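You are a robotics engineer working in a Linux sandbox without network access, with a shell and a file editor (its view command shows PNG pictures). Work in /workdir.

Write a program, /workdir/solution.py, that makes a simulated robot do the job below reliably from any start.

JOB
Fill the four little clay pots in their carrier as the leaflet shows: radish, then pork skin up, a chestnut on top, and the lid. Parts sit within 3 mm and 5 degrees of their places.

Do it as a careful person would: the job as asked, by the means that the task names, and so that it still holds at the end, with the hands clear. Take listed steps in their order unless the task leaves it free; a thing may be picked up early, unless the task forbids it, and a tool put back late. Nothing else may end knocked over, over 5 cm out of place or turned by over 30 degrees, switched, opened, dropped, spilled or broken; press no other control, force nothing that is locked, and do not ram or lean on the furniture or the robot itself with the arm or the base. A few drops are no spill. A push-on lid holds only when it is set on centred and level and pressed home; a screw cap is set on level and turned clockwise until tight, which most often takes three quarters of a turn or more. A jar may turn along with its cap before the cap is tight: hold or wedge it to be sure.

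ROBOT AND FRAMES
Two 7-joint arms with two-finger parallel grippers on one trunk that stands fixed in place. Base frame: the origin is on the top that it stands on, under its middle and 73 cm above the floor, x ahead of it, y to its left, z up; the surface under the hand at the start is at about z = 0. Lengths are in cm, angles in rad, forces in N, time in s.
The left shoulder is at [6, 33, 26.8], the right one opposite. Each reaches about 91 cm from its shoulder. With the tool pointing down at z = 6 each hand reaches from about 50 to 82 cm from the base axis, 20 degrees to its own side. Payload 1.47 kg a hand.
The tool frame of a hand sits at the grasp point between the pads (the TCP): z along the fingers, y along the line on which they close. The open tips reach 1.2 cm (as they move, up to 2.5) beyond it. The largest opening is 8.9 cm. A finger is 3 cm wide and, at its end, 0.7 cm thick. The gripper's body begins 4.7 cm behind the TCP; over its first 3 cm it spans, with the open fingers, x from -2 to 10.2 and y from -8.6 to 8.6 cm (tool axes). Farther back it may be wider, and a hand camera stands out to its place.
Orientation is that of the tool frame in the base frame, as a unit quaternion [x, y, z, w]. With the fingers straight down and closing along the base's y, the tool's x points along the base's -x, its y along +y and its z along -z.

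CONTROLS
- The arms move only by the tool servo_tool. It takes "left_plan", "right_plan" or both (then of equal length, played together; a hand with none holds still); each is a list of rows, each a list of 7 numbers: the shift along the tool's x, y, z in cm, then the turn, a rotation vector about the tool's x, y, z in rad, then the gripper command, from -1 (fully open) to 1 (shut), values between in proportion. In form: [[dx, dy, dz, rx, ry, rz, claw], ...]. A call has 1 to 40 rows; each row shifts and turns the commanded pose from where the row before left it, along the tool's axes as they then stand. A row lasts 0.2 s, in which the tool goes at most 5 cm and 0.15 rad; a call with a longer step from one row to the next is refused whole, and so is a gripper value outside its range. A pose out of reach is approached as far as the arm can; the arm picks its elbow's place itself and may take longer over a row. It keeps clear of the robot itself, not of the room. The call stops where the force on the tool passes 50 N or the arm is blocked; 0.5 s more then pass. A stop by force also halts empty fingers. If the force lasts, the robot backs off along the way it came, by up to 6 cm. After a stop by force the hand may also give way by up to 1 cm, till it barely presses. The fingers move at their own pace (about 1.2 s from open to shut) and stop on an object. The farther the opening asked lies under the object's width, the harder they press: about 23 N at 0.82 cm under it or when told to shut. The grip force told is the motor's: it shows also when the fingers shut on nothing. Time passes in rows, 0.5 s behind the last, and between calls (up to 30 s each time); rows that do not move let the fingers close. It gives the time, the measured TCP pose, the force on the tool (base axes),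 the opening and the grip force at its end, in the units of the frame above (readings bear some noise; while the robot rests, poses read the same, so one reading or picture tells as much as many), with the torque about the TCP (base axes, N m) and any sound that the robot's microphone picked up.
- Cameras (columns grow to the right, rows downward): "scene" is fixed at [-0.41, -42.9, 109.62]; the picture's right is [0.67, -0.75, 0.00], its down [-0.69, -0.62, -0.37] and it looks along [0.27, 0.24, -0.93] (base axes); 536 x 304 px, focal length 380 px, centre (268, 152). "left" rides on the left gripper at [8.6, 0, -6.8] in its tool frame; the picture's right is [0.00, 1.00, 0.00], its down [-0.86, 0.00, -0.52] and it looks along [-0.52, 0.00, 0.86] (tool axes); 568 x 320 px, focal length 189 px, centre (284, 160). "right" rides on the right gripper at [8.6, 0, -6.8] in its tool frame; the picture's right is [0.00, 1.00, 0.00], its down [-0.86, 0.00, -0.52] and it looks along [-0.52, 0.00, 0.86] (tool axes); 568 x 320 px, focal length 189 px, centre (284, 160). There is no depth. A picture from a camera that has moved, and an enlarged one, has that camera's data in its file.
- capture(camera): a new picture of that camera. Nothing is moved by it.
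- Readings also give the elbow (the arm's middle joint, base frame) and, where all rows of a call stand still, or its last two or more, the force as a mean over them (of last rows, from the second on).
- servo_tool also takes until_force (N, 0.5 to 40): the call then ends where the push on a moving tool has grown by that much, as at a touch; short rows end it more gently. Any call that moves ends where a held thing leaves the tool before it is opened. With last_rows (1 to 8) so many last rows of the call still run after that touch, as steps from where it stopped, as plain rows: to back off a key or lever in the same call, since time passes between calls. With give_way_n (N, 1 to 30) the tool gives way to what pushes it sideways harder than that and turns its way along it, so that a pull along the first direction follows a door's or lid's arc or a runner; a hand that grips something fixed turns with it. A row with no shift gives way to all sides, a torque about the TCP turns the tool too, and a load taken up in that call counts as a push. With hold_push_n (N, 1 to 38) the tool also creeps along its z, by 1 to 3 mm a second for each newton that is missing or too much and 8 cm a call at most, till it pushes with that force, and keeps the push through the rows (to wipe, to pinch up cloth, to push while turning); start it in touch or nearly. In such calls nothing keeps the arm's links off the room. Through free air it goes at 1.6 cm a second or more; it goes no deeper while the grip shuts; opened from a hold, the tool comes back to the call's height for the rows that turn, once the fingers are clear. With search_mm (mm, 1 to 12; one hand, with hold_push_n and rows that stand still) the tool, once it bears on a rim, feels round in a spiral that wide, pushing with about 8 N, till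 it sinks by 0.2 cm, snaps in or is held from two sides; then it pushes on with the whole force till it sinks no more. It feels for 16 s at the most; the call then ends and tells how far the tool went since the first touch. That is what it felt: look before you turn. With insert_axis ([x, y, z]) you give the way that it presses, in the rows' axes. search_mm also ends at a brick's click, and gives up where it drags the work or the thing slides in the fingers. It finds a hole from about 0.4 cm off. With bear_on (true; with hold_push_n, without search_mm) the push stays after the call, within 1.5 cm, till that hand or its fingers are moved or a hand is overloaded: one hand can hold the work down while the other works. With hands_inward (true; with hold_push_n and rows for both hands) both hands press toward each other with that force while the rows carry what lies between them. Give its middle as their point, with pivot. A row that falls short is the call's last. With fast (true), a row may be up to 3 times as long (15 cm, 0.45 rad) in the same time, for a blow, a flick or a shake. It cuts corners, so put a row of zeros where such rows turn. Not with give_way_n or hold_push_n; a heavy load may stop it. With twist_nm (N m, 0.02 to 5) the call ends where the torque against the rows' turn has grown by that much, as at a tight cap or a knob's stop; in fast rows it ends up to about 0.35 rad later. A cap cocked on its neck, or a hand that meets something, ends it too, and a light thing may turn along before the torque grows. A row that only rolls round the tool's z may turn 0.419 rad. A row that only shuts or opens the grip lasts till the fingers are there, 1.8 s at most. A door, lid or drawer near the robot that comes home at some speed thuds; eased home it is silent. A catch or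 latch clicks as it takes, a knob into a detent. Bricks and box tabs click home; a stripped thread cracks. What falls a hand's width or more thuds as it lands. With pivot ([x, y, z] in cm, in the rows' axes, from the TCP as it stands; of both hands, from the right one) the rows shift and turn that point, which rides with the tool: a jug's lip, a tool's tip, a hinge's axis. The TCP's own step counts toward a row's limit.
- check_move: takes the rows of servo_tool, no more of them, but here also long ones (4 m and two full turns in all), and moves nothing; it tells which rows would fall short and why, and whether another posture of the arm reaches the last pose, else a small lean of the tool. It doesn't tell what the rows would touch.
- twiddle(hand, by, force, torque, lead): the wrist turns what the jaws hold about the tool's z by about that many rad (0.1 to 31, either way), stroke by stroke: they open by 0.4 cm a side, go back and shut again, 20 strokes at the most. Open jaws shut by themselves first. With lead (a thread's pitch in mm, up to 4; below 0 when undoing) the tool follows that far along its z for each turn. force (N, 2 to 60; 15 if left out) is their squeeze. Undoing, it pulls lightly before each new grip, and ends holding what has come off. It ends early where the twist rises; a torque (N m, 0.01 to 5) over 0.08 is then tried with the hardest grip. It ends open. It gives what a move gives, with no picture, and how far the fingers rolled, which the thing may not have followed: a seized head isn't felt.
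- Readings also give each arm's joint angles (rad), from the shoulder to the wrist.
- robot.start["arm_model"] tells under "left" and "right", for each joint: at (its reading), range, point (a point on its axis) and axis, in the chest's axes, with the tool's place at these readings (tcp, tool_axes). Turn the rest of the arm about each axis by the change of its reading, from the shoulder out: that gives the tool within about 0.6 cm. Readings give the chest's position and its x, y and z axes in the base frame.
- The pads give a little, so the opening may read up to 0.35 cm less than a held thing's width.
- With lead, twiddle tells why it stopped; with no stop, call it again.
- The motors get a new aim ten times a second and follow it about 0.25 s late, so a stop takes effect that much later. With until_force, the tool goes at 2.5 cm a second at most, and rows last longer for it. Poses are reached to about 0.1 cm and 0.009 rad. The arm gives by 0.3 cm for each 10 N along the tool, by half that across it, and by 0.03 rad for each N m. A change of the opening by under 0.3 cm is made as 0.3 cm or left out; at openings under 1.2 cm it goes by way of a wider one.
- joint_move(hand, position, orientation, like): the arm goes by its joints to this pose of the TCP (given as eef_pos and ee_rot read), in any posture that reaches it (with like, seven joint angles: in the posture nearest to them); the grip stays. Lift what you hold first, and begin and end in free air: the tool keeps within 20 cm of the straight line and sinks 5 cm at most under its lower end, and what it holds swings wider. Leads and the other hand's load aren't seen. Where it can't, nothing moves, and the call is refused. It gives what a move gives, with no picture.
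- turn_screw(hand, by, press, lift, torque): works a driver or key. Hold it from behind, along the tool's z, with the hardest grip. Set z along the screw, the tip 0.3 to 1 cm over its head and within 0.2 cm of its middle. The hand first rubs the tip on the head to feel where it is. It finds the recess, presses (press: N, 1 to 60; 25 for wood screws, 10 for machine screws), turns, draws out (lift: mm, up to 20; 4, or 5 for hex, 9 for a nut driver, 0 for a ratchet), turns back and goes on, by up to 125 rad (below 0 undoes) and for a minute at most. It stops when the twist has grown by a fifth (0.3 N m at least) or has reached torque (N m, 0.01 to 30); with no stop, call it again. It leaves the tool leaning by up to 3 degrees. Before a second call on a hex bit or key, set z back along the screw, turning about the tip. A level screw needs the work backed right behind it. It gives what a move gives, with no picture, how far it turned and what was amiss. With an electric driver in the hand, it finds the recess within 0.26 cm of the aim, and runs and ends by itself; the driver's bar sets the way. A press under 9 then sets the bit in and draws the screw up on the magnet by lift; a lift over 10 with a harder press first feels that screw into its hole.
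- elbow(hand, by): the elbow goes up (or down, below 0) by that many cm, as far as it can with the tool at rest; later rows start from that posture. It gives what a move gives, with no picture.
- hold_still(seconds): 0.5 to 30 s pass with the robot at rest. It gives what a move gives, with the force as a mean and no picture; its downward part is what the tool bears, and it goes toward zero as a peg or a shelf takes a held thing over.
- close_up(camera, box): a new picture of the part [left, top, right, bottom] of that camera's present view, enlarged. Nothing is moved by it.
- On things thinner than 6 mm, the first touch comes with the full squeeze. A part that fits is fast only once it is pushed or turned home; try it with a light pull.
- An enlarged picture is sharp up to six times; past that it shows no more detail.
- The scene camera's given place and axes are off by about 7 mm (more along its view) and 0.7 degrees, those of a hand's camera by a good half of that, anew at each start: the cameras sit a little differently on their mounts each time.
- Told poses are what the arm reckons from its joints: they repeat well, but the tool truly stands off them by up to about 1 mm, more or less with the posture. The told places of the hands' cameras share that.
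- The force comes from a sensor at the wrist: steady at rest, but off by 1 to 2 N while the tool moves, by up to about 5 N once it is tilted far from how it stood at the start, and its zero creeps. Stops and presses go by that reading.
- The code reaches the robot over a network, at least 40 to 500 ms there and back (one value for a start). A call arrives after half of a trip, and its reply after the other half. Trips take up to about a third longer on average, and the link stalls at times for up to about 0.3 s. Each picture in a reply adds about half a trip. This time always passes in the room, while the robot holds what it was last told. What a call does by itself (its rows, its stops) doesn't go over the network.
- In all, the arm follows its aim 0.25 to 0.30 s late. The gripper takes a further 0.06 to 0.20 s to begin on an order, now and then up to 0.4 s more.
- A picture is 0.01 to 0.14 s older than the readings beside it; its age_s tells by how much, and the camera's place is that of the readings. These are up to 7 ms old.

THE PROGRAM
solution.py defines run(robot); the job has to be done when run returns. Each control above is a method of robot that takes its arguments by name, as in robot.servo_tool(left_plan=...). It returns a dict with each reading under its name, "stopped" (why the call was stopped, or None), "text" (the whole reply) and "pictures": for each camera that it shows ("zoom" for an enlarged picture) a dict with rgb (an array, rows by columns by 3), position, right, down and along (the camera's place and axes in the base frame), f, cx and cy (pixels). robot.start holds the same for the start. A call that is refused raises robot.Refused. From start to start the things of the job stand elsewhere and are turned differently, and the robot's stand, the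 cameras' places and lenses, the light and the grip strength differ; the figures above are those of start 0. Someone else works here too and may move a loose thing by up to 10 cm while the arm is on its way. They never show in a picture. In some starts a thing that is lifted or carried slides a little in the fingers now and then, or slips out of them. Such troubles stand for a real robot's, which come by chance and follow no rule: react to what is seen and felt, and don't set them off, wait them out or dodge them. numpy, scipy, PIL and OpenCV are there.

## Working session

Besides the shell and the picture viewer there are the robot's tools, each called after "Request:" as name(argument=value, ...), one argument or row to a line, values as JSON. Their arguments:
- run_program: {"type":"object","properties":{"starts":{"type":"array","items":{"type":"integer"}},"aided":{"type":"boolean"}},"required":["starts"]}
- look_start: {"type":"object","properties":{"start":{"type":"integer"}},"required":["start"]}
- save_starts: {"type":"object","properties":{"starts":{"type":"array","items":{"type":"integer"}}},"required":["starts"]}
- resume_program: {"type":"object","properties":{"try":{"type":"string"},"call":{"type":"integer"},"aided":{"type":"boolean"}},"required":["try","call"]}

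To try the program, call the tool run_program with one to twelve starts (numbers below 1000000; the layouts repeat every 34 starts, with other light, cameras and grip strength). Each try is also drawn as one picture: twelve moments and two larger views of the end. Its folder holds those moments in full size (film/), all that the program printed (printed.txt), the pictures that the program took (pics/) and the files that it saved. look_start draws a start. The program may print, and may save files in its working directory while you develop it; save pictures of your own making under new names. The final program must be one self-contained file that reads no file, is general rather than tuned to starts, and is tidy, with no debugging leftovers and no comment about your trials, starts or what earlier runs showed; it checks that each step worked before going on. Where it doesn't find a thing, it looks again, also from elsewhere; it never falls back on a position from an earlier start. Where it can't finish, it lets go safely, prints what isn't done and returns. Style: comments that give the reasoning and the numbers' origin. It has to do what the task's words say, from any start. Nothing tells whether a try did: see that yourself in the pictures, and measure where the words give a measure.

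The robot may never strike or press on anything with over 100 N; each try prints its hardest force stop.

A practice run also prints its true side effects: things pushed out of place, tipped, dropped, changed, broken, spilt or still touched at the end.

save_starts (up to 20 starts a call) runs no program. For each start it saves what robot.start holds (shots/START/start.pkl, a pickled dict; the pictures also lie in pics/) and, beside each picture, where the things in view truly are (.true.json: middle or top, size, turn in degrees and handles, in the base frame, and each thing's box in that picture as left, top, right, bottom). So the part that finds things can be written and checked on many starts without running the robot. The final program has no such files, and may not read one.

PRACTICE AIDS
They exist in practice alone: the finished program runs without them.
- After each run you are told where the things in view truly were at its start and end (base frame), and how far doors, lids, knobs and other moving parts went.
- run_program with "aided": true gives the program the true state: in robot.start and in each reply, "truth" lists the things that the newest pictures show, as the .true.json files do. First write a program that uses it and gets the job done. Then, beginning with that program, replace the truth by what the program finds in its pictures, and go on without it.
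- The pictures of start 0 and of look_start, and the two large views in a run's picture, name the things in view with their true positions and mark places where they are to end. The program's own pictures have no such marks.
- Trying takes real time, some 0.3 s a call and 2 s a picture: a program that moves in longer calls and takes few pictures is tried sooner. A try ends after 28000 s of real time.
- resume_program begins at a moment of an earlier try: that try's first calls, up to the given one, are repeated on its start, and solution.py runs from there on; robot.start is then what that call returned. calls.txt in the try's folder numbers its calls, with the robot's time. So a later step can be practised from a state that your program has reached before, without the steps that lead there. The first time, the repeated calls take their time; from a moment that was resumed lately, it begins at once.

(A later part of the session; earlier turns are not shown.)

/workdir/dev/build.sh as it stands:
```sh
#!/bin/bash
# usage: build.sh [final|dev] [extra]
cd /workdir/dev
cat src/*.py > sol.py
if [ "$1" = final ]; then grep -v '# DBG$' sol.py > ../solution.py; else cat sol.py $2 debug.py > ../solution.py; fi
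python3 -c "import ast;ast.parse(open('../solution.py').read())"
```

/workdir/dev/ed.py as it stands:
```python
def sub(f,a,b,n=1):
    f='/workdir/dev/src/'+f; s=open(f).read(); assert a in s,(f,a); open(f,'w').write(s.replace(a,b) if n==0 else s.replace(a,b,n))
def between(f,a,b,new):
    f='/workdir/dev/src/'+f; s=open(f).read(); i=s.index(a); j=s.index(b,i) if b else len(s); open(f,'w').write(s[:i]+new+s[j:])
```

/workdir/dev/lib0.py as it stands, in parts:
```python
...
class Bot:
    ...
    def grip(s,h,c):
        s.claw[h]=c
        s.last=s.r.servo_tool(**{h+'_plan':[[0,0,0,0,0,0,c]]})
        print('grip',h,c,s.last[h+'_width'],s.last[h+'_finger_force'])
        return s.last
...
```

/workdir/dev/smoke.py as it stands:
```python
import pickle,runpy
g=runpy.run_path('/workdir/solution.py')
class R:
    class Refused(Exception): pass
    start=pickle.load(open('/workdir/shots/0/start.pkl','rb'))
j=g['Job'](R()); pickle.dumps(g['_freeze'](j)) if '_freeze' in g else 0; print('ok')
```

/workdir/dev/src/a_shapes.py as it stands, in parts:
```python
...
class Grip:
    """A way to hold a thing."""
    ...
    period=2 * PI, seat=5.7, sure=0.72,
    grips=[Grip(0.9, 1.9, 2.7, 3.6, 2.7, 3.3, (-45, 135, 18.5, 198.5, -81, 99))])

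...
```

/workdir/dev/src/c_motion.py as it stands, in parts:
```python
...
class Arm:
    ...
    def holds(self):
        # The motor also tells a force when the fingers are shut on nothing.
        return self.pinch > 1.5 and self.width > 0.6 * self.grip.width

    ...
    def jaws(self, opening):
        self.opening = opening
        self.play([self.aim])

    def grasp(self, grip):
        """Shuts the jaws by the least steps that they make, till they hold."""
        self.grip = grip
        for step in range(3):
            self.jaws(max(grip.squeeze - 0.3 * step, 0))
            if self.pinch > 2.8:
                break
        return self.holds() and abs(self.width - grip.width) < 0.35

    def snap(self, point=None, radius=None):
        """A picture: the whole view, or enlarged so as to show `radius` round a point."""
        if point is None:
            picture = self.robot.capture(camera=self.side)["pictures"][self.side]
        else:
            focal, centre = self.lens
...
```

```bash
cd /workdir/dev; cat src/b_vision.py
```

```text
# ---------------------------------------------------------------- pictures

def ramp(values, zero, one):
    return np.clip((values - zero) / (one - zero), 0, 1)


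def sample(image, pixels):
    """Interpolated values of an image at an array of (column, row) pairs."""
    flat = pixels.reshape(-1, 2).astype(np.float32)
    padded = np.resize(flat, (len(flat) // 1024 + 1, 1024, 2))   # remap takes small sides only
    values = cv2.remap(image, padded, None, cv2.INTER_LINEAR, borderMode=cv2.BORDER_REPLICATE)
    tail = image.shape[2:]
    return values.reshape((-1,) + tail)[:len(flat)].reshape(pixels.shape[:-1] + tail)


def tones(rgb):
    """Redness, blueness and lightness as log ratios: a colour cast only shifts them."""
    r, g, b = np.moveaxis(np.log(rgb.astype(np.float32) + 6), -1, 0)
    return np.stack([r + b - 2 * g, b - r, g], -1)


class View:
    """A picture with its camera.  `mount` corrects the camera's told place and axes."""

    def __init__(self, picture, mount, wood, hand=()):
        rgb = np.asarray(picture["rgb"])
        self.size = np.array(rgb.shape[1::-1])
        self.focal = picture["f"]
        self.centre = np.array([picture["cx"], picture["cy"]]) - 0.5
        axes = np.stack([picture["right"], picture["down"], picture["along"]], 1)
        self.told = pose(picture["position"], Rotation.from_matrix(axes).as_matrix())
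        self.set_mount(mount)
        self.roots = np.sqrt(rgb.astype(np.float32))     # evens out the grain of light and dark
        self.tones = cv2.GaussianBlur(tones(rgb), (0, 0), 0.8) - np.float32(wood)
        self.colours = self.classify()
        self.free = np.ones(rgb.shape[:2], np.float32)   # 0 where the hand hides the scene
        for body in hand:
            self.paint(self.free, body, 0.1)

    def classify(self):
        """Likelihood maps.  Against the wood of the top, (red, blue, light) are about:
        clay (0.4, 0, -0.6), skin (0.55, -0.1, -0.7), radish (0, 0.33, 0.45),
        chestnut (-0.1, -0.35, 0), bamboo (-0.11, 0, 0.1), tray (0.05, 0.9, -0.3)."""
        red, blue, light = np.moveaxis(self.tones, -1, 0)
        pale = ramp(blue, 0.1, 0.22) * ramp(blue, 0.7, 0.55) * ramp(red, 0.28, 0.16)
        return {"clay": ramp(red, 0.14, 0.28),
                "skin": ramp(red, 0.08, 0.25) * ramp(blue, 0.7, 0.5),
                "white": pale * ramp(light, -0.6, -0.1),
                "gold": ramp(red, 0.22, 0.08) * ramp(blue, 0.2, -0.15),
                "bamboo": ramp(red, 0.0, -0.12) * ramp(blue, 0.25, 0.1),
                "tray": ramp(blue, 0.5, 0.7)}

    def set_mount(self, mount):
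        self.camera = self.told @ pose(mount[:3], turn(mount[3:]))

    def local(self, points):
        return (points - self.camera[:3, 3]) @ self.camera[:3, :3]

    def project(self, points):
        q = self.local(points)
        return self.centre + self.focal * q[..., :2] / np.maximum(q[..., 2:], 0.05)

    def scale(self, points):
        """Pixels to the cm at these points."""
        return self.focal / np.maximum(self.local(points)[..., 2], 0.05)

    def sees(self, pixels, free=None):
        inside = ((pixels > 2) & (pixels < self.size - 3)).all(-1)
        return inside & (sample(self.free if free is None else free, pixels) > 0.9)

    def paint(self, mask, body, margin=0.0):
        """Clears the mask where a convex body shows."""
        body = body[self.local(body)[:, 2] > 0.5]
        if len(body) >= 3:
            hull = cv2.convexHull(np.clip(self.project(body), -2e4, 2e4).astype(np.int32))
            cv2.fillConvexPoly(mask, hull, 0)
            edge = min(margin * self.scale(body.mean(0)), 20)
            cv2.polylines(mask, [hull], True, 0, int(2 * edge) + 2)

    def free_of(self, others, thing):
        """The mask of where a thing is hidden neither by the hand nor by nearer things."""
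        mask, eye = self.free.copy(), self.camera[:3, 3]
        for other in others:
            holds_it = other.kind is POT and norm((other.middle - thing.middle)[:2]) < 2.5
            if other is thing or other.kind is CARRIER:
                continue
            if holds_it and thing.kind is not LID:
                bore = np.ones_like(mask)
                self.paint(bore, apply(other.T, np.vstack([ring(3.5, 6.2), ring(3.5, 7.5)])))
                mask *= 1 - bore
            elif thing.kind is POT and norm((other.middle - thing.middle)[:2]) < 2.5 \
                    and other.kind is not LID:
                continue
            elif thing.kind is CARRIER or norm(other.middle - eye) < norm(thing.middle - eye):
                for solid in other.kind.solids:
                    self.paint(mask, apply(other.T, solid), 0.1)
        return mask


# ---------------------------------------------------------------- rough matching

COMPASS = ring(1, 0, 12)[:, :2]
# Shadows change the lightness far more than the hue, so lightness counts for little.
TONE_WEIGHTS = np.float32([1.0, 0.8, 0.3])


def match(kind, R, places, view, free=None):
    """For each place: how well the shape, turned by R (one for all, or one each), fits a patch
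    of its own colour with a rim of another (0 to 1), and which share of its outline is in sight."""
    body = kind.solids[0]
    body = body[::4] if len(body) > 60 else body
    pixels = view.project(places[:, None] + body @ np.swapaxes(R, -1, -2))
    corners = np.take_along_axis(pixels, (pixels @ COMPASS.T).argmax(1)[..., None], 1)
    rim = np.concatenate([corners, (corners + np.roll(corners, 1, 1)) / 2], 1)
    middle = rim.mean(1, keepdims=True)
    out = rim - middle
    gap = np.maximum(1.6, 0.3 * view.scale(places))[:, None, None]
    step = gap * out / (norm(out)[..., None] + 1e-6)
    inner, outer = rim - step, rim + step
    seen = view.sees(inner, free) & view.sees(outer, free)
    colour = view.colours[kind.colour]
    change = norm((sample(view.tones, inner) - sample(view.tones, outer)) * TONE_WEIGHTS)
    own = (sample(colour, inner) + sample(colour, middle + 0.45 * out)) / 2
    value = own * (1 - np.exp(-(change / 0.22) ** 2))
    return (value * seen).sum(1) / np.maximum(seen.sum(1), 1), seen.mean(1)


def match_views(kind, R, places, views, masks=None):
    """`match` over several views, each weighted by how much of the thing it shows."""
    total, weight = np.zeros(len(places)), np.zeros(len(places))
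    for view, free in zip(views, masks or [None] * len(views)):
        value, seen = match(kind, R, places, view, free)
        share = seen * (seen > 0.3)
        total, weight = total + value * share, weight + share
    return total / np.maximum(weight, 0.6), weight


def best_placing(views, probes, candidates):
    """The (x, y, yaw) at which probe points show what they should.
    A probe is (points, function from a view to an image, weight)."""
    c, s = np.cos(candidates[:, 2:]), np.sin(candidates[:, 2:])
    total = np.zeros(len(candidates))
    for points, image_of, weight in probes:
        x, y, z = points.T
        world = np.stack([candidates[:, :1] + c * x - s * y, candidates[:, 1:2] + s * x + c * y,
                          z + 0 * c], -1).astype(np.float32)
        values, count = 0, 0
        for view in views:
            pixels = view.project(world)
            seen = view.sees(pixels)
            values = values + (sample(image_of(view), pixels) * seen).sum(1)
            count = count + seen.sum(1)
        # What is out of sight counts against a candidate.
        enough = np.maximum(count, 0.7 * len(points))
        total += weight * (values + (weight < 0) * (enough - count)) / enough
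    return candidates[total.argmax()], total.max()


# ---------------------------------------------------------------- fine fitting

def outline(kind, T, view, free, spacing=0.35):
    """Points of the shape (own frame) on its visible edges, and their outward pixel normals."""
    bodies = list(kind.solids) + list(kind.marks)
    shown = [view.project(apply(T, body)).astype(np.float32) for body in bodies]
    hulls = [cv2.convexHull(pixels, returnPoints=False)[:, 0] for pixels in shown]
    scale = view.scale(apply(T, kind.middle))
    found = []
    for i, (body, pixels, a) in enumerate(zip(bodies, shown, hulls)):
        b = np.roll(a, -1)
        sides = pixels[b] - pixels[a]
        ends = np.r_[0, np.cumsum(norm(sides))]
        count = int(np.clip(ends[-1] / scale / spacing, 54, 96))
        at = (np.arange(count) + 0.5) * ends[-1] / count
        k = np.clip(np.searchsorted(ends, at) - 1, 0, len(a) - 1)
        share = ((at - ends[k]) / np.maximum(norm(sides[k]), 1e-6))[:, None]
        spots = pixels[a[k]] + share * sides[k]
        normals = sides[k][:, ::-1] * (1, -1) / np.maximum(norm(sides[k]), 1e-6)[:, None]
        normals *= np.sign(np.sum(normals * (spots - spots.mean(0))))
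        keep = view.sees(spots, free)
        for j in range(len(kind.solids)):
            if i != j and i < len(kind.solids) and not (kind is LID and i == 1):
                other = shown[j][hulls[j]]
                keep &= [cv2.pointPolygonTest(other, (float(u), float(v)), True) < -0.05 * scale
                         for u, v in spots]
        points = body[a[k]] + share * (body[b[k]] - body[a[k]])
        found.append((points[keep], normals[keep], np.full(keep.sum(), i)))
    return [np.concatenate(column) for column in zip(*found)]


def find_edges(view, colour, pixels, normals, reach):
    """Along each normal, the offset in pixels of the likeliest edge, and whether there is one."""
    steps = np.arange(-np.ceil(reach) - 4, np.ceil(reach) + 4.1, 1.0 if reach > 8 else 0.5)
    pitch = steps[1] - steps[0]
    lines = pixels[:, None] + steps[:, None] * normals[:, None]
    across = normals[:, None, ::-1] * (1, -1)
    profile = np.mean([sample(view.roots, lines + k * across) for k in (-2, -1, 0, 1, 2)], 0)
    slope = norm(gaussian_filter1d(profile, 1 / pitch, axis=1, order=1, mode="nearest")) / pitch
    # An edge with the thing's colour inside and another outside beats a shadow's edge.
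    own = view.colours[colour]
    shift = 3 * normals[:, None]
    value = np.sqrt(slope) * (0.6 + sample(own, lines - shift) * (1 - sample(own, lines + shift)))
    peak = (slope >= np.roll(slope, 1, 1)) & (slope >= np.roll(slope, -1, 1)) & (slope > 0.08)
    value *= peak * (abs(steps) <= reach) * (1 - 0.3 * (steps / reach) ** 2)
    k = np.clip(value.argmax(1), 1, len(steps) - 2)
    rows = np.arange(len(k))
    a, b, c = slope[rows, k - 1], slope[rows, k], slope[rows, k + 1]
    between = np.clip(0.5 * (a - c) / np.minimum(a - 2 * b + c, -1e-9), -0.5, 0.5)
    return steps[k] + pitch * between, value[rows, k] > 0


def fit(thing, views, masks, freedom, reaches=(0.5, 0.3, 0.2, 0.12, 0.1), axes=np.eye(3)):
    """Moves a shape till its outline lies on the pictures' edges.

    `freedom` holds the expected errors of the first guess: three shifts and three turns
    along `axes`.  The score is the share of the outline that ends within 0.6 mm of an edge.
    """
    kind, centre = thing.kind, thing.middle

    def moved(x):
        R = turn(axes @ x[3:])
        return pose(centre - R @ centre + axes @ x[:3], R) @ thing.T

    x, freedom = np.zeros(6), np.asarray(freedom, float)
    for reach in reaches:
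        T = moved(x)
        nudged = [moved(x + 1e-3 * e) for e in np.eye(6)]
        slopes, gaps, tolerances, total = [], [], [], 0
        for view, free in zip(views, masks):
            points, normals, _ = outline(kind, T, view, free)
            if len(points) == 0:
                continue
            scale, pixels = view.scale(apply(T, kind.middle)), view.project(apply(T, points))
            offsets, ok = find_edges(view, kind.colour, pixels, normals, max(reach * scale, 2))
            slope = [np.sum((view.project(apply(N, points)) - pixels) * normals, 1) for N in nudged]
            slopes.append(np.stack(slope, 1)[ok] / scale / 1e-3)
            gaps.append(offsets[ok] / scale)
            tolerances.append(np.full(ok.sum(), max(0.06, 0.8 / scale)))
            total += len(points)
        if total < 12:
            return Thing(kind, T, 0.0)
        J, gap, step = np.vstack(slopes), np.concatenate(gaps), np.zeros(6)
        for width in (reach, reach / 2, reach / 4, reach / 4):
            # Neighbouring edge points err together, so each counts as good to 0.1 only.
            weight = 1 / (1 + ((gap - J @ step) / width) ** 2) / 0.1 ** 2
            step = np.linalg.solve((J.T * weight) @ J + np.diag(freedom ** -2),
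                                   (J.T * weight) @ gap - x / freedom ** 2)
        x = x + step
        miss = (gap - J @ step) / np.concatenate(tolerances)
    extent = max(total, 30)
    return Thing(kind, moved(x), np.exp(-miss ** 2).sum() / extent, extent)


IN_PLACE = (0.1, 0.1, 0.05, 0.004, 0.004, 0.01)
ON_A_SURFACE = (1, 1, 0.15, 0.004, 0.004, 0.3)
ANY_WAY = (1, 1, 1, 0.1, 0.1, 0.3)


def spun(thing, angle):
    """The same thing turned about its own upright axis."""
    return Thing(thing.kind, thing.T @ pose(R=about_z(angle)))


def refit(guess, views, masks, freedom, shift=0.5, swing=0.2):
    """The best fit from first guesses round a pose: gloss can fool the search by colour."""
    shifts = np.vstack([np.zeros(3), ring(shift, 0, 6)])
    starts = [spun(Thing(guess.kind, pose(s) @ guess.T), angle)
              for s in shifts for angle in ((0, swing, -swing) if guess.kind.period else (0,))]
    fits = [fit(start, views, masks, freedom, (0.3, 0.2, 0.12)) for start in starts]
    return fit(max(fits, key=lambda t: t.score), views, masks, freedom, (0.12, 0.1))


def with_ears(pot, views):
    """The pot turned so that there is clay where its ears are, and none just beside them."""
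    def clay(T, sideways):
        points = apply(T, grid((-4.45, 4.45), sideways, (4.95,)))
        return sum(np.mean(sample(view.colours["clay"], view.project(points))
                           * view.sees(view.project(points))) for view in views)

    return max((spun(pot, angle) for angle in np.arange(0, PI, 0.03)),
               key=lambda t: clay(t.T, (-0.6, 0, 0.6)) - clay(t.T, (-1.3, 1.3)))


def refit_pot(old, views, masks):
    """A pot in its recess, which may have been turned.  One fit finds ears up to 0.1 rad away."""
    freedom = (1, 1, 0.1, 0.004, 0.004, 0.1)
    pot = fit(old, views, masks, freedom)
    rivals = [fit(spun(pot, angle), views, masks, freedom, (0.3, 0.2, 0.12, 0.1))
              for angle in np.arange(1, 26) * PI / 26]
    rival = max(rivals, key=lambda t: t.score * t.extent)
    return rival if rival.score > pot.score + 0.04 else pot


def tipped(thing, vector):
    """The same thing turned about its middle, by a turn given in its own axes."""
    R, middle = turn(vector), thing.kind.middle
    return Thing(thing.kind, thing.T @ pose(middle - R @ middle, R), thing.score, thing.extent)


def skin_side(pork, views):
    """Above 0 if the model has the skin on the true side.  Pork has nearly the same outline
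    either way up, but on its sides a pale band of fat lies 0.6 to 1.1 under the skin."""
    bands = grid((1.68,), (-0.8, -0.4, 0, 0.4, 0.8), (1.65, 1.85, 2.05, 1.0, 0.8, 0.6))
    total = 0
    for view, side in itertools.product(views, range(4)):
        T = spun(pork, side * PI / 2).T
        sight = view.camera[:3, 3] - pork.middle
        facing = max(T[:3, 0] @ sight / norm(sight) - 0.25, 0)
        pixels = view.project(apply(T, bands))
        pale = (sample(view.tones, pixels) @ (-1, 0, 1)).reshape(5, 2, 3).mean((0, 2))
        total += facing * view.sees(pixels).all() * (pale[0] - pale[1])
    return total


def looks_red(thing, view):
    """Whether a thing's top is red, where it does not glint.  The pot's floor, radish, pork and
    chestnut are red (0.28 or more) and not red (0.17 or less) by turns."""
    top = lathe(*[(radius, thing.kind.height) for radius in (0.4, 0.7, 1.0)])
    return np.percentile(sample(view.tones, view.project(apply(thing.T, top)))[:, 0], 70) > 0.225


def locate(guess, views, masks, spread=2.0):
    """The pose of a thing that lies within `spread` of a guess, at any yaw."""
    kind = guess.kind
    steps = np.linspace(-spread, spread, 17)
    places = guess.T[:3, 3] + grid(steps, steps, (0,))
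    turns = np.arange(0, kind.period, PI / 12) if kind.period else [0]
    tried = [spun(guess, a).T[:3, :3] for a in (turns if kind is PORK else [0])]
    values = np.array([match_views(kind, R, places, views, masks)[0] for R in tried])
    i, j = np.unravel_index(values.argmax(), values.shape)
    if values[i, j] < 0.15:
        return Thing(kind, guess.T, 0.0)
    thing = fit(Thing(kind, pose(places[j], tried[i])), views, masks, ON_A_SURFACE)
    if kind is POT:
        thing = fit(with_ears(thing, views), views, masks, ON_A_SURFACE, (0.35, 0.25))
    if kind is CHESTNUT:
        thing = max((fit(spun(thing, a), views, masks, ON_A_SURFACE, (0.3, 0.15))
                     for a in turns), key=lambda t: t.score * t.extent)
    return fit(thing, views, masks, ON_A_SURFACE, (0.2, 0.12, 0.1))


def candidates(kind, centre, spread, views, masks, terrain):
    """Rough poses of a thing that rests on the terrain, in any attitude, within `spread` of
    a point.  Random poses are tried; the best ones are kept and shaken, less each round."""
    random, count = np.random.default_rng(0), 6000
    shell = kind.points[::3] - kind.middle
    poses = np.tile(np.eye(4), (count, 1, 1))       # these have their origin at the thing's middle
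    poses[:, :3, :3] = Rotation.from_quat(random.normal(size=(count, 4))).as_matrix()
    poses[:, :2, 3] = centre[:2] + random.uniform(-spread, spread, (count, 2))
    poses[:, 2, 3] = terrain.overlap(poses, 0.8 * shell, 0) + random.uniform(0, 1.5, count)
    for shake in (0.9, 0.6, 0.4, 0.3, 0.2, 0.15, 0):
        R = poses[:, :3, :3]
        values, weight = match_views(kind, R, poses[:, :3, 3] - R @ kind.middle, views, masks)
        sunk = np.maximum(terrain.overlap(poses, 0.5 * shell, 0), 0)
        afloat = np.maximum(-terrain.overlap(poses, shell, 0.6, RIM) - 0.4, 0)
        values = values * np.minimum(weight / 2, 1) - 0.3 * (sunk + afloat)
        # Keeping the best of each small cell keeps rival places and attitudes alive.
        order = np.argsort(-values)
        cells = np.round(np.c_[poses[order, :3, 3] / 1.5, R[order, :, 2] * 2.5])
        best = poses[order[np.sort(np.unique(cells, axis=0, return_index=True)[1])[:120]]]
        poses = np.repeat(best, 20, 0)
        noise = shake * random.normal(size=(len(poses), 6))
        noise[::20] = 0
        poses[:, :3, 3] += noise[:, :3]
        poses[:, :3, :3] = turn(0.6 * noise[:, 3:]) @ poses[:, :3, :3]
    found = []
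    for T in best:
        if sum(norm(t.middle - T[:3, 3]) < kind.radius for t in found) < 7:
            found.append(Thing(kind, T @ pose(-kind.middle)))
    return found[:18]


def locate_toppled(guesses, views, others):
    """The best fit from rough poses, each also taken the other way up."""
    kind, loosely = guesses[0].kind, (1, 1, 1, 0.4, 0.4, 0.4)

    def refined(things, reaches, keep):
        fits = [fit(t, views, [view.free_of(others, t) for view in views], loosely, reaches)
                for t in things]
        # A pose that is mostly hidden is easily matched by chance.
        fits.sort(key=lambda t: t.score * min(t.extent, 40 * len(views)), reverse=True)
        return fits[:keep]

    best = refined(guesses + [tipped(t, (PI, 0, 0)) for t in guesses], (0.5, 0.3, 0.2), 4)
    if kind is POT:
        best = [spun(t, a) for t in best[:2] for a in np.arange(0, PI, PI / 10)]
    elif kind is PORK:
        best += [tipped(t, v) for t in best for v in ring(PI / 2, 0, 4)]
    elif kind is CHESTNUT:      # nearly a ball: only a close fit tells how it lies
        best += [tipped(best[0], v) for v in Rotation.create_group("I").as_rotvec()]
    thing = refined(refined(best, (0.35, 0.25, 0.15), 4), (0.15, 0.12, 0.1), 1)[0]
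    if kind is PORK and skin_side(thing, views) < 0 or kind is RADISH and thing.T[2, 2] < 0:
        thing = refined([tipped(thing, (PI, 0, 0))], (0.15, 0.12, 0.1), 1)[0]
    return thing


def fit_mount(views, carrier):
    """The camera's error on its mount, from pictures of the empty carrier taken all round.
    Gives the mount, the carrier's pose and the share of hole edges that agree with both."""
    def unpack(x):
        for view in views:
            view.set_mount(x[:6])
        return pose((x[6], x[7], 0), about_z(x[8]))

    x = np.r_[np.zeros(6), carrier.T[:2, 3], yaw_of(carrier.T)]
    # The mount is said to be off by about 4 mm and 0.4 degrees.
    prior = np.array([0.5, 0.5, 0.5, 0.008, 0.008, 0.008])
    starts = []
    for view in views:      # each picture finds the holes by itself, wherever the mount puts them
        view.set_mount(x[:6])
        near = grid(*[np.arange(-2, 2.1, 0.2) + at for at in x[6:8]], x[8] + np.arange(-3, 4) / 50)
        (cx, cy, yaw), _ = best_placing([view], carrier_probes([False] * 4), near)
        rough = Thing(CARRIER, pose((cx, cy, 0), about_z(yaw)))
        starts.append(fit(rough, [view], [view.free], (1, 1, 1, 0.01, 0.01, 0.1)).T)
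    for reach in (0.15, 0.1, 0.1):
        marks = []
        for view, T in zip(views, starts):
            points, normals, part = outline(CARRIER, T, view, view.free)
            pixels = view.project(apply(T, points))
            scale = view.scale(T[:3, 3])
            offsets, ok = find_edges(view, "bamboo", pixels, normals, max(reach * scale, 2))
            ok &= part > 0
            edges = pixels + offsets[:, None] * normals
            marks.append((points[ok], normals[ok], edges[ok], scale))

        def misses(x):
            T = unpack(x)
            return np.concatenate(
                [np.sum((view.project(apply(T, points)) - found) * normals, 1) / scale
                 for view, (points, normals, found, scale) in zip(views, marks)]
                + [0.03 * x[:6] / prior])

        x = least_squares(misses, x, loss="soft_l1", f_scale=0.03).x
        starts = [unpack(x)] * len(views)
    return x[:6], starts[0], np.mean(abs(misses(x)) < 0.06)


def carrier_probes(filled):
    """Bamboo inside its edge and none outside; a dark rim in each empty recess, else a pot."""
    def colour(name):
        return lambda view: view.colours[name]

    def light(view):
        return np.clip(view.tones[..., 2], -0.7, 0.6) + 0.7

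    def border(half):
        side = grid((half,), np.linspace(-8, 8, 5), (2,))
        return np.vstack([side @ about_z(k * PI / 2).T for k in range(4)])

    def rings(radius, z, wanted):
        return [ring(radius, z, 8) + place for place, f in zip(RECESSES, filled) if f == wanted]

    probes = [(border(9.9), colour("bamboo"), 1), (border(11.4), colour("bamboo"), -1)]
    if any(filled):
        probes.append((np.vstack(rings(3.6, 7.2, True)), colour("clay"), 0.5 * sum(filled)))
    if not all(filled):
        weight = 0.5 * (4 - sum(filled))
        probes += [(np.vstack(rings(4.1, 2, False)), light, weight),
                   (np.vstack(rings(3.3, 2, False)), light, -weight)]
    return probes


# The leaflet stands behind the trays: 41.5 wide, leaning back by 30 degrees, 26.4 high.
LEAFLET_HALF, LEAFLET_TOP, LEAFLET_RUN = 20.75, 26.4, 0.565


def on_leaflet(ys, zs):
    """Points of its face, from the middle of its foot."""
    points = grid((0,), ys, zs)
    points[:, 0] = LEAFLET_RUN * points[:, 2]
    return points


def leaflet_probes():
    """White paper along its foot; none before it, beside it or in its three darkest drawings."""
    def paper(view):
        return view.colours["white"]

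    across = np.linspace(-19, 19, 20)
    beside = [side * (LEAFLET_HALF + gap) for side in (1, -1) for gap in (1.5, 3, 4.5)]
    drawings = [on_leaflet((-17, -15, -13), (4, 6, 8)), on_leaflet((-6.5, -5, -3.5), (5.5, 7.5)),
                on_leaflet((13.5, 15, 16.5), (16, 18))]
    return [(on_leaflet(across, (0.6, 1.0)), paper, 1),
            (on_leaflet(across, range(2, 24, 3)), paper, 2),
            (grid((-0.9, -1.6), across, (0,)), paper, -1),
            (on_leaflet(beside, (1, 2.5)), paper, -1),
            (np.vstack(drawings), paper, -1)]


def wood_tones(view):
    """The colour of the bare top, which fills most of the space before the robot."""
    pixels = view.project(grid(np.arange(14, 46), np.arange(-50, 50), (0,)))
    values = sample(view.tones, pixels[view.sees(pixels)])
    wood = np.median(values, 0)
    for _ in range(3):
        wood = np.median(values[norm((values - wood) * TONE_WEIGHTS) < 0.25], 0)
    return wood
```

```bash
cd /workdir/dev; cp -r src src_v48; cat > e17.py <<'EOF'
from ed import *
between('src/c_motion.py', '    def grasp(self, grip):', '        return self.holds() and abs', '''    def grasp(self, grip):
        """Shuts the jaws till they hold, but short of the 7 N that dent food.  Each mm adds 3 N
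        and their least step is 3 mm: so after a light touch they open, and go 1 mm farther."""
        self.grip, opening = grip, grip.squeeze
        for _ in range(4):
            self.jaws(max(opening, 0))
            if self.pinch > 2.8:
                break
            light = self.pinch > 0.7
            if light:
                self.jaws(opening + 0.35)
                print("light", opening)  # DBG
            opening -= 0.1 if light else 0.3
''')
sub('src/a_shapes.py', 'Grip(0.9, 1.9, 2.7, 3.6, 2.7, 3.3,', 'Grip(0.9, 1.9, 2.7, 3.6, 2.75, 3.3,')
EOF
cat ed.py; PYTHONPATH=. python3 e17.py; grep -n "def grasp(self" -A18 src/c_motion.py
```

```text
def sub(f,a,b,n=1):
    f='/workdir/dev/src/'+f; s=open(f).read(); assert a in s,(f,a); open(f,'w').write(s.replace(a,b) if n==0 else s.replace(a,b,n))
def between(f,a,b,new):
    f='/workdir/dev/src/'+f; s=open(f).read(); i=s.index(a); j=s.index(b,i) if b else len(s); open(f,'w').write(s[:i]+new+s[j:])
438:    def grasp(self, grip):
439-        """Shuts the jaws by the least steps that they make, till they hold."""
440-        self.grip = grip
441-        for step in range(3):
442-            self.jaws(max(grip.squeeze - 0.3 * step, 0))
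443-            if self.pinch > 2.8:
444-                break
445-        return self.holds() and abs(self.width - grip.width) < 0.35
446-
447-    def snap(self, point=None, radius=None):
448-        """A picture: the whole view, or enlarged so as to show `radius` round a point."""
449-        if point is None:
450-            picture = self.robot.capture(camera=self.side)["pictures"][self.side]
451-        else:
452-            focal, centre = self.lens
453-            around = apply(inverse(self.T @ self.eye), point) + ring(radius, 0, 4)
454-            pixels = centre + focal * around[:, :2] / np.maximum(around[:, 2:], 1)
455-            half = np.clip((np.ptp(pixels, axis=0) / 2 / centre).max(), 1 / 6, 1) * centre
456-            middle = np.clip((pixels.max(0) + pixels.min(0)) / 2, half, 2 * centre - half)Traceback (most recent call last):
  File "/workdir/dev/e17.py", line 2, in <module>
    between('src/c_motion.py', '    def grasp(self, grip):', '        return self.holds() and abs', '''    def grasp(self, grip):
    ~~~~~~~^^^^^^^^^^^^^^^^^^^^^^^^^^^^^^^^^^^^^^^^^^^^^^^^^^^^^^^^^^^^^^^^^^^^^^^^^^^^^^^^^^^^^^^^^^^^^^^^^^^^^^^^^^^^^^^^^^^^^^
            """Shuts the jaws till they hold, but short of the 7 N that dent food.  Each mm adds 3 N
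            ^^^^^^^^^^^^^^^^^^^^^^^^^^^^^^^^^^^^^^^^^^^^^^^^^^^^^^^^^^^^^^^^^^^^^^^^^^^^^^^^^^^^^^^^
    ...<10 lines>...
                opening -= 0.1 if light else 0.3
                ^^^^^^^^^^^^^^^^^^^^^^^^^^^^^^^^
    ''')
    ^^^^
  File "/workdir/dev/ed.py", line 4, in between
    f='/workdir/dev/src/'+f; s=open(f).read(); i=s.index(a); j=s.index(b,i) if b else len(s); open(f,'w').write(s[:i]+new+s[j:])
                               ~~~~^^^
FileNotFoundError: [Errno 2] No such file or directory: '/workdir/dev/src/src/c_motion.py'
```

```bash
cd /workdir/dev; sed -i "s#'src/#'#g" e17.py; PYTHONPATH=. python3 e17.py; grep -n "def grasp(self" -A18 src/c_motion.py; ./build.sh dev; python3 smoke.py; awk 'length>100 && !/# DBG$/' src/*.py
```

```text
438:    def grasp(self, grip):
439-        """Shuts the jaws till they hold, but short of the 7 N that dent food.  Each mm adds 3 N
440-        and their least step is 3 mm: so after a light touch they open, and go 1 mm farther."""
441-        self.grip, opening = grip, grip.squeeze
442-        for _ in range(4):
443-            self.jaws(max(opening, 0))
444-            if self.pinch > 2.8:
445-                break
446-            light = self.pinch > 0.7
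447-            if light:
448-                self.jaws(opening + 0.35)
449-                print("light", opening)  # DBG
450-            opening -= 0.1 if light else 0.3
451-        return self.holds() and abs(self.width - grip.width) < 0.35
452-
453-    def snap(self, point=None, radius=None):
454-        """A picture: the whole view, or enlarged so as to show `radius` round a point."""
455-        if point is None:
456-            picture = self.robot.capture(camera=self.side)["pictures"][self.side]
ok
```

Request:
run_program(
  starts=[49,50,51,52],
)

```text
start 49: the program ran to its end; ended at 1032 s after 652 calls; force stops 0; side effects: none; picture: runs/049_start49/film.png
truly, at the start (base frame, cm): bamboo carrier middle [29.7, -21.0, 1.0], turned -88.0 degrees; radish round middle [48.0, 13.3, 1.3], turned -90.0 degrees; braised pork square middle [48.9, -19.8, 1.8], turned -88.0 degrees; glazed chestnut middle [14.5, -61.8, 1.4], turned -99.0 degrees; little clay lid middle [25.7, -37.8, 1.9], turned -91.0 degrees; radish round middle [48.0, 6.1, 1.3], turned -90.0 degrees; braised pork square middle [48.8, -26.4, 1.8], turned -98.0 degrees; glazed chestnut middle [20.4, -62.7, 1.4], turned -49.0 degrees; little clay lid middle [16.6, -49.6, 1.9], turned -34.0 degrees; little clay pot middle [37.1, -3.3, 3.1], turned -4.0 degrees; radish round middle [48.0, -1.1, 1.3], turned -90.0 degrees; braised pork square middle [48.6, -33.0, 1.8], turned -90.0 degrees; glazed chestnut middle [26.3, -63.6, 1.4], turned 1.0 degrees; little clay lid middle [57.1, -53.7, 1.9], turned 14.0 degrees; little clay pot middle [37.1, 7.8, 3.1], turned 8.0 degrees; radish round middle [48.0, -8.3, 1.3], turned -90.0 degrees
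truly, at the end (base frame, cm): bamboo carrier middle [29.7, -21.0, 1.0], turned -88.0 degrees; little clay pot middle [35.1, -26.2, 4.1], turned 92.0 degrees; radish round middle [34.8, -15.6, 2.4], turned -124.0 degrees; braised pork square middle [24.8, -26.4, 4.4], turned -88.0 degrees; little clay lid middle [34.9, -15.6, 8.5], turned -47.0 degrees; little clay pot middle [34.9, -15.6, 4.1], turned 92.0 degrees; radish round middle [24.4, -16.0, 2.4], turned -126.0 degrees; braised pork square middle [24.5, -15.9, 4.4], turned -88.0 degrees; little clay lid middle [35.1, -26.2, 8.5], turned 37.0 degrees; little clay pot middle [24.8, -26.5, 4.1], turned -88.0 degrees; radish round middle [35.1, -26.1, 2.4], turned -115.0 degrees; braised pork square middle [34.9, -15.5, 4.4], turned -88.0 degrees; little clay lid middle [24.8, -26.4, 8.5], turned 55.0 degrees; little clay pot middle [24.4, -15.9, 4.1], turned -88.0 degrees; little clay lid middle [24.5, -16.0, 8.5], turned 77.0 degrees
done [5, 5, 5, 5] time 1031.7 | real 1554 s

start 50: the program ran to its end; ended at 1092 s after 718 calls; force stops 0; side effects: none; picture: runs/049_start50/film.png
truly, at the start (base frame, cm): bamboo carrier middle [31.0, -21.1, 1.0], turned -90.0 degrees; little clay pot middle [15.0, -2.3, 3.1], turned -31.0 degrees; radish round middle [48.0, 13.3, 1.3], turned -90.0 degrees; braised pork square middle [49.1, -19.3, 1.8], turned -86.0 degrees; glazed chestnut middle [31.7, -60.6, 1.4], turned -102.0 degrees; little clay lid middle [22.2, -40.9, 1.9], turned -130.0 degrees; little clay pot middle [8.3, 11.0, 3.1], turned 85.0 degrees; radish round middle [48.0, 6.1, 1.3], turned -90.0 degrees; braised pork square middle [49.1, -25.9, 1.8], turned -96.0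 degrees; glazed chestnut middle [37.5, -61.9, 1.4], turned -52.0 degrees; little clay lid middle [20.2, -54.0, 1.9], turned -2.0 degrees; little clay pot middle [32.4, -0.8, 3.1], turned -4.0 degrees; radish round middle [48.0, -1.1, 1.3], turned -90.0 degrees; braised pork square middle [49.2, -32.5, 1.8], turned -88.0 degrees; glazed chestnut middle [43.3, -63.1, 1.4], turned -2.0 degrees; little clay lid middle [34.3, -38.0, 1.9], turned -90.0 degrees
truly, at the end (base frame, cm): bamboo carrier middle [31.0, -21.1, 1.0], turned -90.0 degrees; little clay pot middle [36.2, -26.3, 4.1], turned -90.0 degrees; radish round middle [36.1, -16.0, 2.4], turned -122.0 degrees; braised pork square middle [25.9, -26.4, 4.4], turned -90.0 degrees; little clay lid middle [36.2, -15.8, 8.5], turned -84.0 degrees; little clay pot middle [25.7, -15.8, 4.1], turned 90.0 degrees; radish round middle [25.8, -16.0, 2.4], turned -126.0 degrees; braised pork square middle [25.8, -15.9, 4.4], turned -91.0 degrees; little clay lid middle [36.3, -26.4, 8.5], turned 66.0 degrees; little clay pot middle [25.9, -26.3, 4.1], turned -90.0 degrees; radish round middle [36.2, -26.4, 2.4], turned -113.0 degrees; little clay pot middle [36.2, -15.8, 4.1], turned -90.0 degrees; radish round middle [25.9, -26.4, 2.4], turned -116.0 degrees; little clay lid middle [25.8, -26.3, 8.5], turned 31.0 degrees
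done [5, 5, 5, 5] time 1092.0 | real 1706 s

start 51: the program ran to its end; ended at 1036 s after 694 calls; force stops 0; side effects: none; picture: runs/049_start51/film.png
truly, at the start (base frame, cm): bamboo carrier middle [30.9, -20.2, 1.0], turned -86.0 degrees; little clay pot middle [20.5, -2.1, 3.1], turned -1.0 degrees; radish round middle [48.0, 13.3, 1.3], turned -90.0 degrees; braised pork square middle [49.3, -19.6, 1.8], turned -86.0 degrees; glazed chestnut middle [18.4, -61.2, 1.4], turned -86.0 degrees; little clay lid middle [18.5, -39.4, 1.9], turned -86.0 degrees; radish round middle [48.0, 6.1, 1.3], turned -90.0 degrees; braised pork square middle [49.3, -26.2, 1.8], turned -96.0 degrees; glazed chestnut middle [24.4, -60.8, 1.4], turned -36.0 degrees; little clay lid middle [21.3, -50.1, 1.9], turned 11.0 degrees; little clay pot middle [36.5, -1.1, 3.1], turned 6.0 degrees; radish round middle [48.0, -1.1, 1.3], turned -90.0 degrees; braised pork square middle [49.3, -32.8, 1.8], turned -88.0 degrees; glazed chestnut middle [30.3, -60.3, 1.4], turned 14.0 degrees; little clay lid middle [30.0, -38.5, 1.9], turned -87.0 degrees; little clay pot middle [33.9, 11.8, 3.1], turned -12.0 degrees
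truly, at the end (base frame, cm): bamboo carrier middle [30.9, -20.2, 1.0], turned -86.0 degrees; little clay pot middle [36.5, -24.9, 4.1], turned 94.0 degrees; radish round middle [35.7, -14.7, 2.4], turned -124.0 degrees; braised pork square middle [25.4, -15.3, 4.4], turned -86.0 degrees; little clay lid middle [25.4, -15.5, 8.5], turned -17.0 degrees; little clay pot middle [35.8, -14.7, 4.1], turned 93.0 degrees; radish round middle [36.4, -25.0, 2.4], turned -117.0 degrees; little clay lid middle [36.5, -25.0, 8.5], turned 74.0 degrees; little clay pot middle [26.1, -25.7, 4.1], turned -86.0 degrees; radish round middle [25.4, -15.5, 2.4], turned -120.0 degrees; little clay lid middle [35.8, -14.6, 8.5], turned -42.0 degrees; little clay pot middle [25.4, -15.4, 4.1], turned -86.0 degrees; radish round middle [26.1, -25.8, 2.4], turned -119.0 degrees; little clay lid middle [26.2, -25.7, 8.5], turned -140.0 degrees
done [5, 5, 5, 5] time 1036.2 | real 1642 s

start 52: the program ran to its end; ended at 1649 s after 906 calls; force stops 0; side effects: none; picture: runs/049_start52/film.png
truly, at the start (base frame, cm): bamboo carrier middle [30.4, -19.4, 1.0], turned -89.0 degrees; little clay pot middle [15.6, -2.1, 3.1], turned -8.0 degrees; radish round middle [48.0, 13.3, 1.3], turned -90.0 degrees; braised pork square middle [47.5, -19.9, 1.8], turned -83.0 degrees; glazed chestnut middle [23.6, -61.2, 1.4], turned -87.0 degrees; little clay lid middle [24.2, -39.3, 1.9], turned -90.0 degrees; little clay pot middle [31.7, 14.6, 3.1], turned 32.0 degrees; radish round middle [48.0, 6.1, 1.3], turned -90.0 degrees; braised pork square middle [47.8, -26.5, 1.8], turned -93.0 degrees; glazed chestnut middle [29.6, -61.0, 1.4], turned -37.0 degrees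; little clay lid middle [17.8, -50.7, 1.9], turned -82.0 degrees; little clay pot middle [28.8, -0.6, 3.1], turned 26.0 degrees; radish round middle [48.0, -1.1, 1.3], turned -90.0 degrees; braised pork square middle [48.1, -33.1, 1.8], turned -85.0 degrees; glazed chestnut middle [35.5, -60.6, 1.4], turned 13.0 degrees; little clay lid middle [34.3, -39.0, 1.9], turned -97.0 degrees
truly, at the end (base frame, cm): bamboo carrier middle [30.4, -19.4, 1.0], turned -89.0 degrees; little clay pot middle [25.3, -24.8, 4.1], turned 91.0 degrees; braised pork square middle [47.5, -19.9, 1.8], turned -83.0 degrees; glazed chestnut middle [23.6, -61.2, 1.4], turned -87.0 degrees; little clay lid middle [24.2, -39.3, 1.9], turned -90.0 degrees; braised pork square middle [47.8, -26.5, 1.8], turned -93.0 degrees; glazed chestnut middle [29.6, -61.0, 1.4], turned -37.0 degrees; little clay lid middle [17.8, -50.7, 1.9], turned -82.0 degrees; little clay pot middle [35.8, -24.6, 4.1], turned 91.0 degrees; braised pork square middle [48.1, -33.1, 1.8], turned -85.0 degrees; glazed chestnut middle [35.5, -60.6, 1.4], turned 13.0 degrees; little clay lid middle [34.3, -39.0, 1.9], turned -97.0 degrees; little clay pot middle [35.6, -14.2, 4.1], turned 91.0 degrees; braised pork square middle [48.4, -39.7, 1.8], turned -90.0 degrees; glazed chestnut middle [41.4, -60.2, 1.4], turned 63.0 degrees; little clay lid middle [50.0, -50.1, 1.9], turned -78.0 degrees
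done [2, 2, 1, 2] time 1649.2 | real 2220 s
```

```bash
cd /workdir; grep -n "==" runs/049_start52/log.txt | head -40; grep -n "slip\|SETBACK\|SOUND" runs/049_start52/log.txt | cut -c1-200 | head -70
```

```text
14:== pot 75 118.4
29:== pot 109 180.4
40:== pot 135 220.1
55:== pot 175 279.3
67:== radish 203 341.7
89:== radish 267 430.3
94:== radish 276 440.0
118:== radish 321 520.8
133:== radish 370 607.4
145:== radish 394 647.0
156:== radish 436 702.2
161:== radish 445 713.2
178:== radish 478 781.0
188:== radish 495 819.1
197:== radish 512 855.9
206:== radish 529 890.4
216:== radish 545 925.2
225:== radish 562 960.0
235:== radish 578 994.9
244:== radish 613 1061.0
249:== radish 652 1119.1
254:== radish 679 1160.8
259:== radish 719 1220.5
264:== radish 747 1263.4
268:== radish 779 1316.7
74:slip at [ 35.3 -21.6   9.7] 4.0 0.0 stopped in row 17 (left hand): the held thing left the tool; the commanded pose is now the measured one
75:SETBACK 219 Trying again: the radish slipped out of the fingers
79:SETBACK 225 Trying again: the radish is not in its place
93:SETBACK 276 Trying again: found no way to take the radish
129:slip at [48.4 -1.7  3.4] 4.0 0.0 stopped in row 11 (left hand): the held thing left the tool; the commanded pose is now the measured one
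130:SETBACK 346 Trying again: the radish slipped out of the fingers
152:slip at [47.8 13.5  3.4] 3.96 0.0 stopped in row 6 (left hand): the held thing left the tool; the commanded pose is now the measured one
153:SETBACK 410 Trying again: the radish slipped out of the fingers
160:SETBACK 445 Trying again: the fingers find no room round the radish
187:SETBACK 495 Trying again: the fingers find no room round the radish
196:SETBACK 512 Trying again: the fingers find no room round the radish
205:SETBACK 529 Trying again: the fingers find no room round the radish
215:SETBACK 545 Trying again: the fingers find no room round the radish
224:SETBACK 562 Trying again: the fingers find no room round the radish
234:SETBACK 578 Trying again: the fingers find no room round the radish
241:SETBACK 598 Trying again: the radish does not stand upright
246:SETBACK 629 Trying again: the radish does not stand upright
251:SETBACK 664 Trying again: the radish does not stand upright
256:SETBACK 696 Trying again: the radish does not stand upright
261:SETBACK 731 Trying again: the radish does not stand upright
266:SETBACK 766 Trying again: the radish does not stand upright
270:SETBACK 783 Trying again: the radish does not stand upright
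271:SETBACK 790 Trying again: found no way to look round a lost part
277:SETBACK 800 Trying again: found no way to look round a lost part
282:SETBACK 812 Trying again: found no way to look round a lost part
288:SETBACK 822 Trying again: found no way to look round a lost part
293:SETBACK 834 Trying again: found no way to look round a lost part
299:SETBACK 844 Trying again: found no way to look round a lost part
304:SETBACK 856 Trying again: found no way to look round a lost part
310:SETBACK 866 Trying again: found no way to look round a lost part
315:SETBACK 878 Trying again: found no way to look round a lost part
321:SETBACK 888 Trying again: found no way to look round a lost part
326:SETBACK 900 Trying again: found no way to look round a lost part
```

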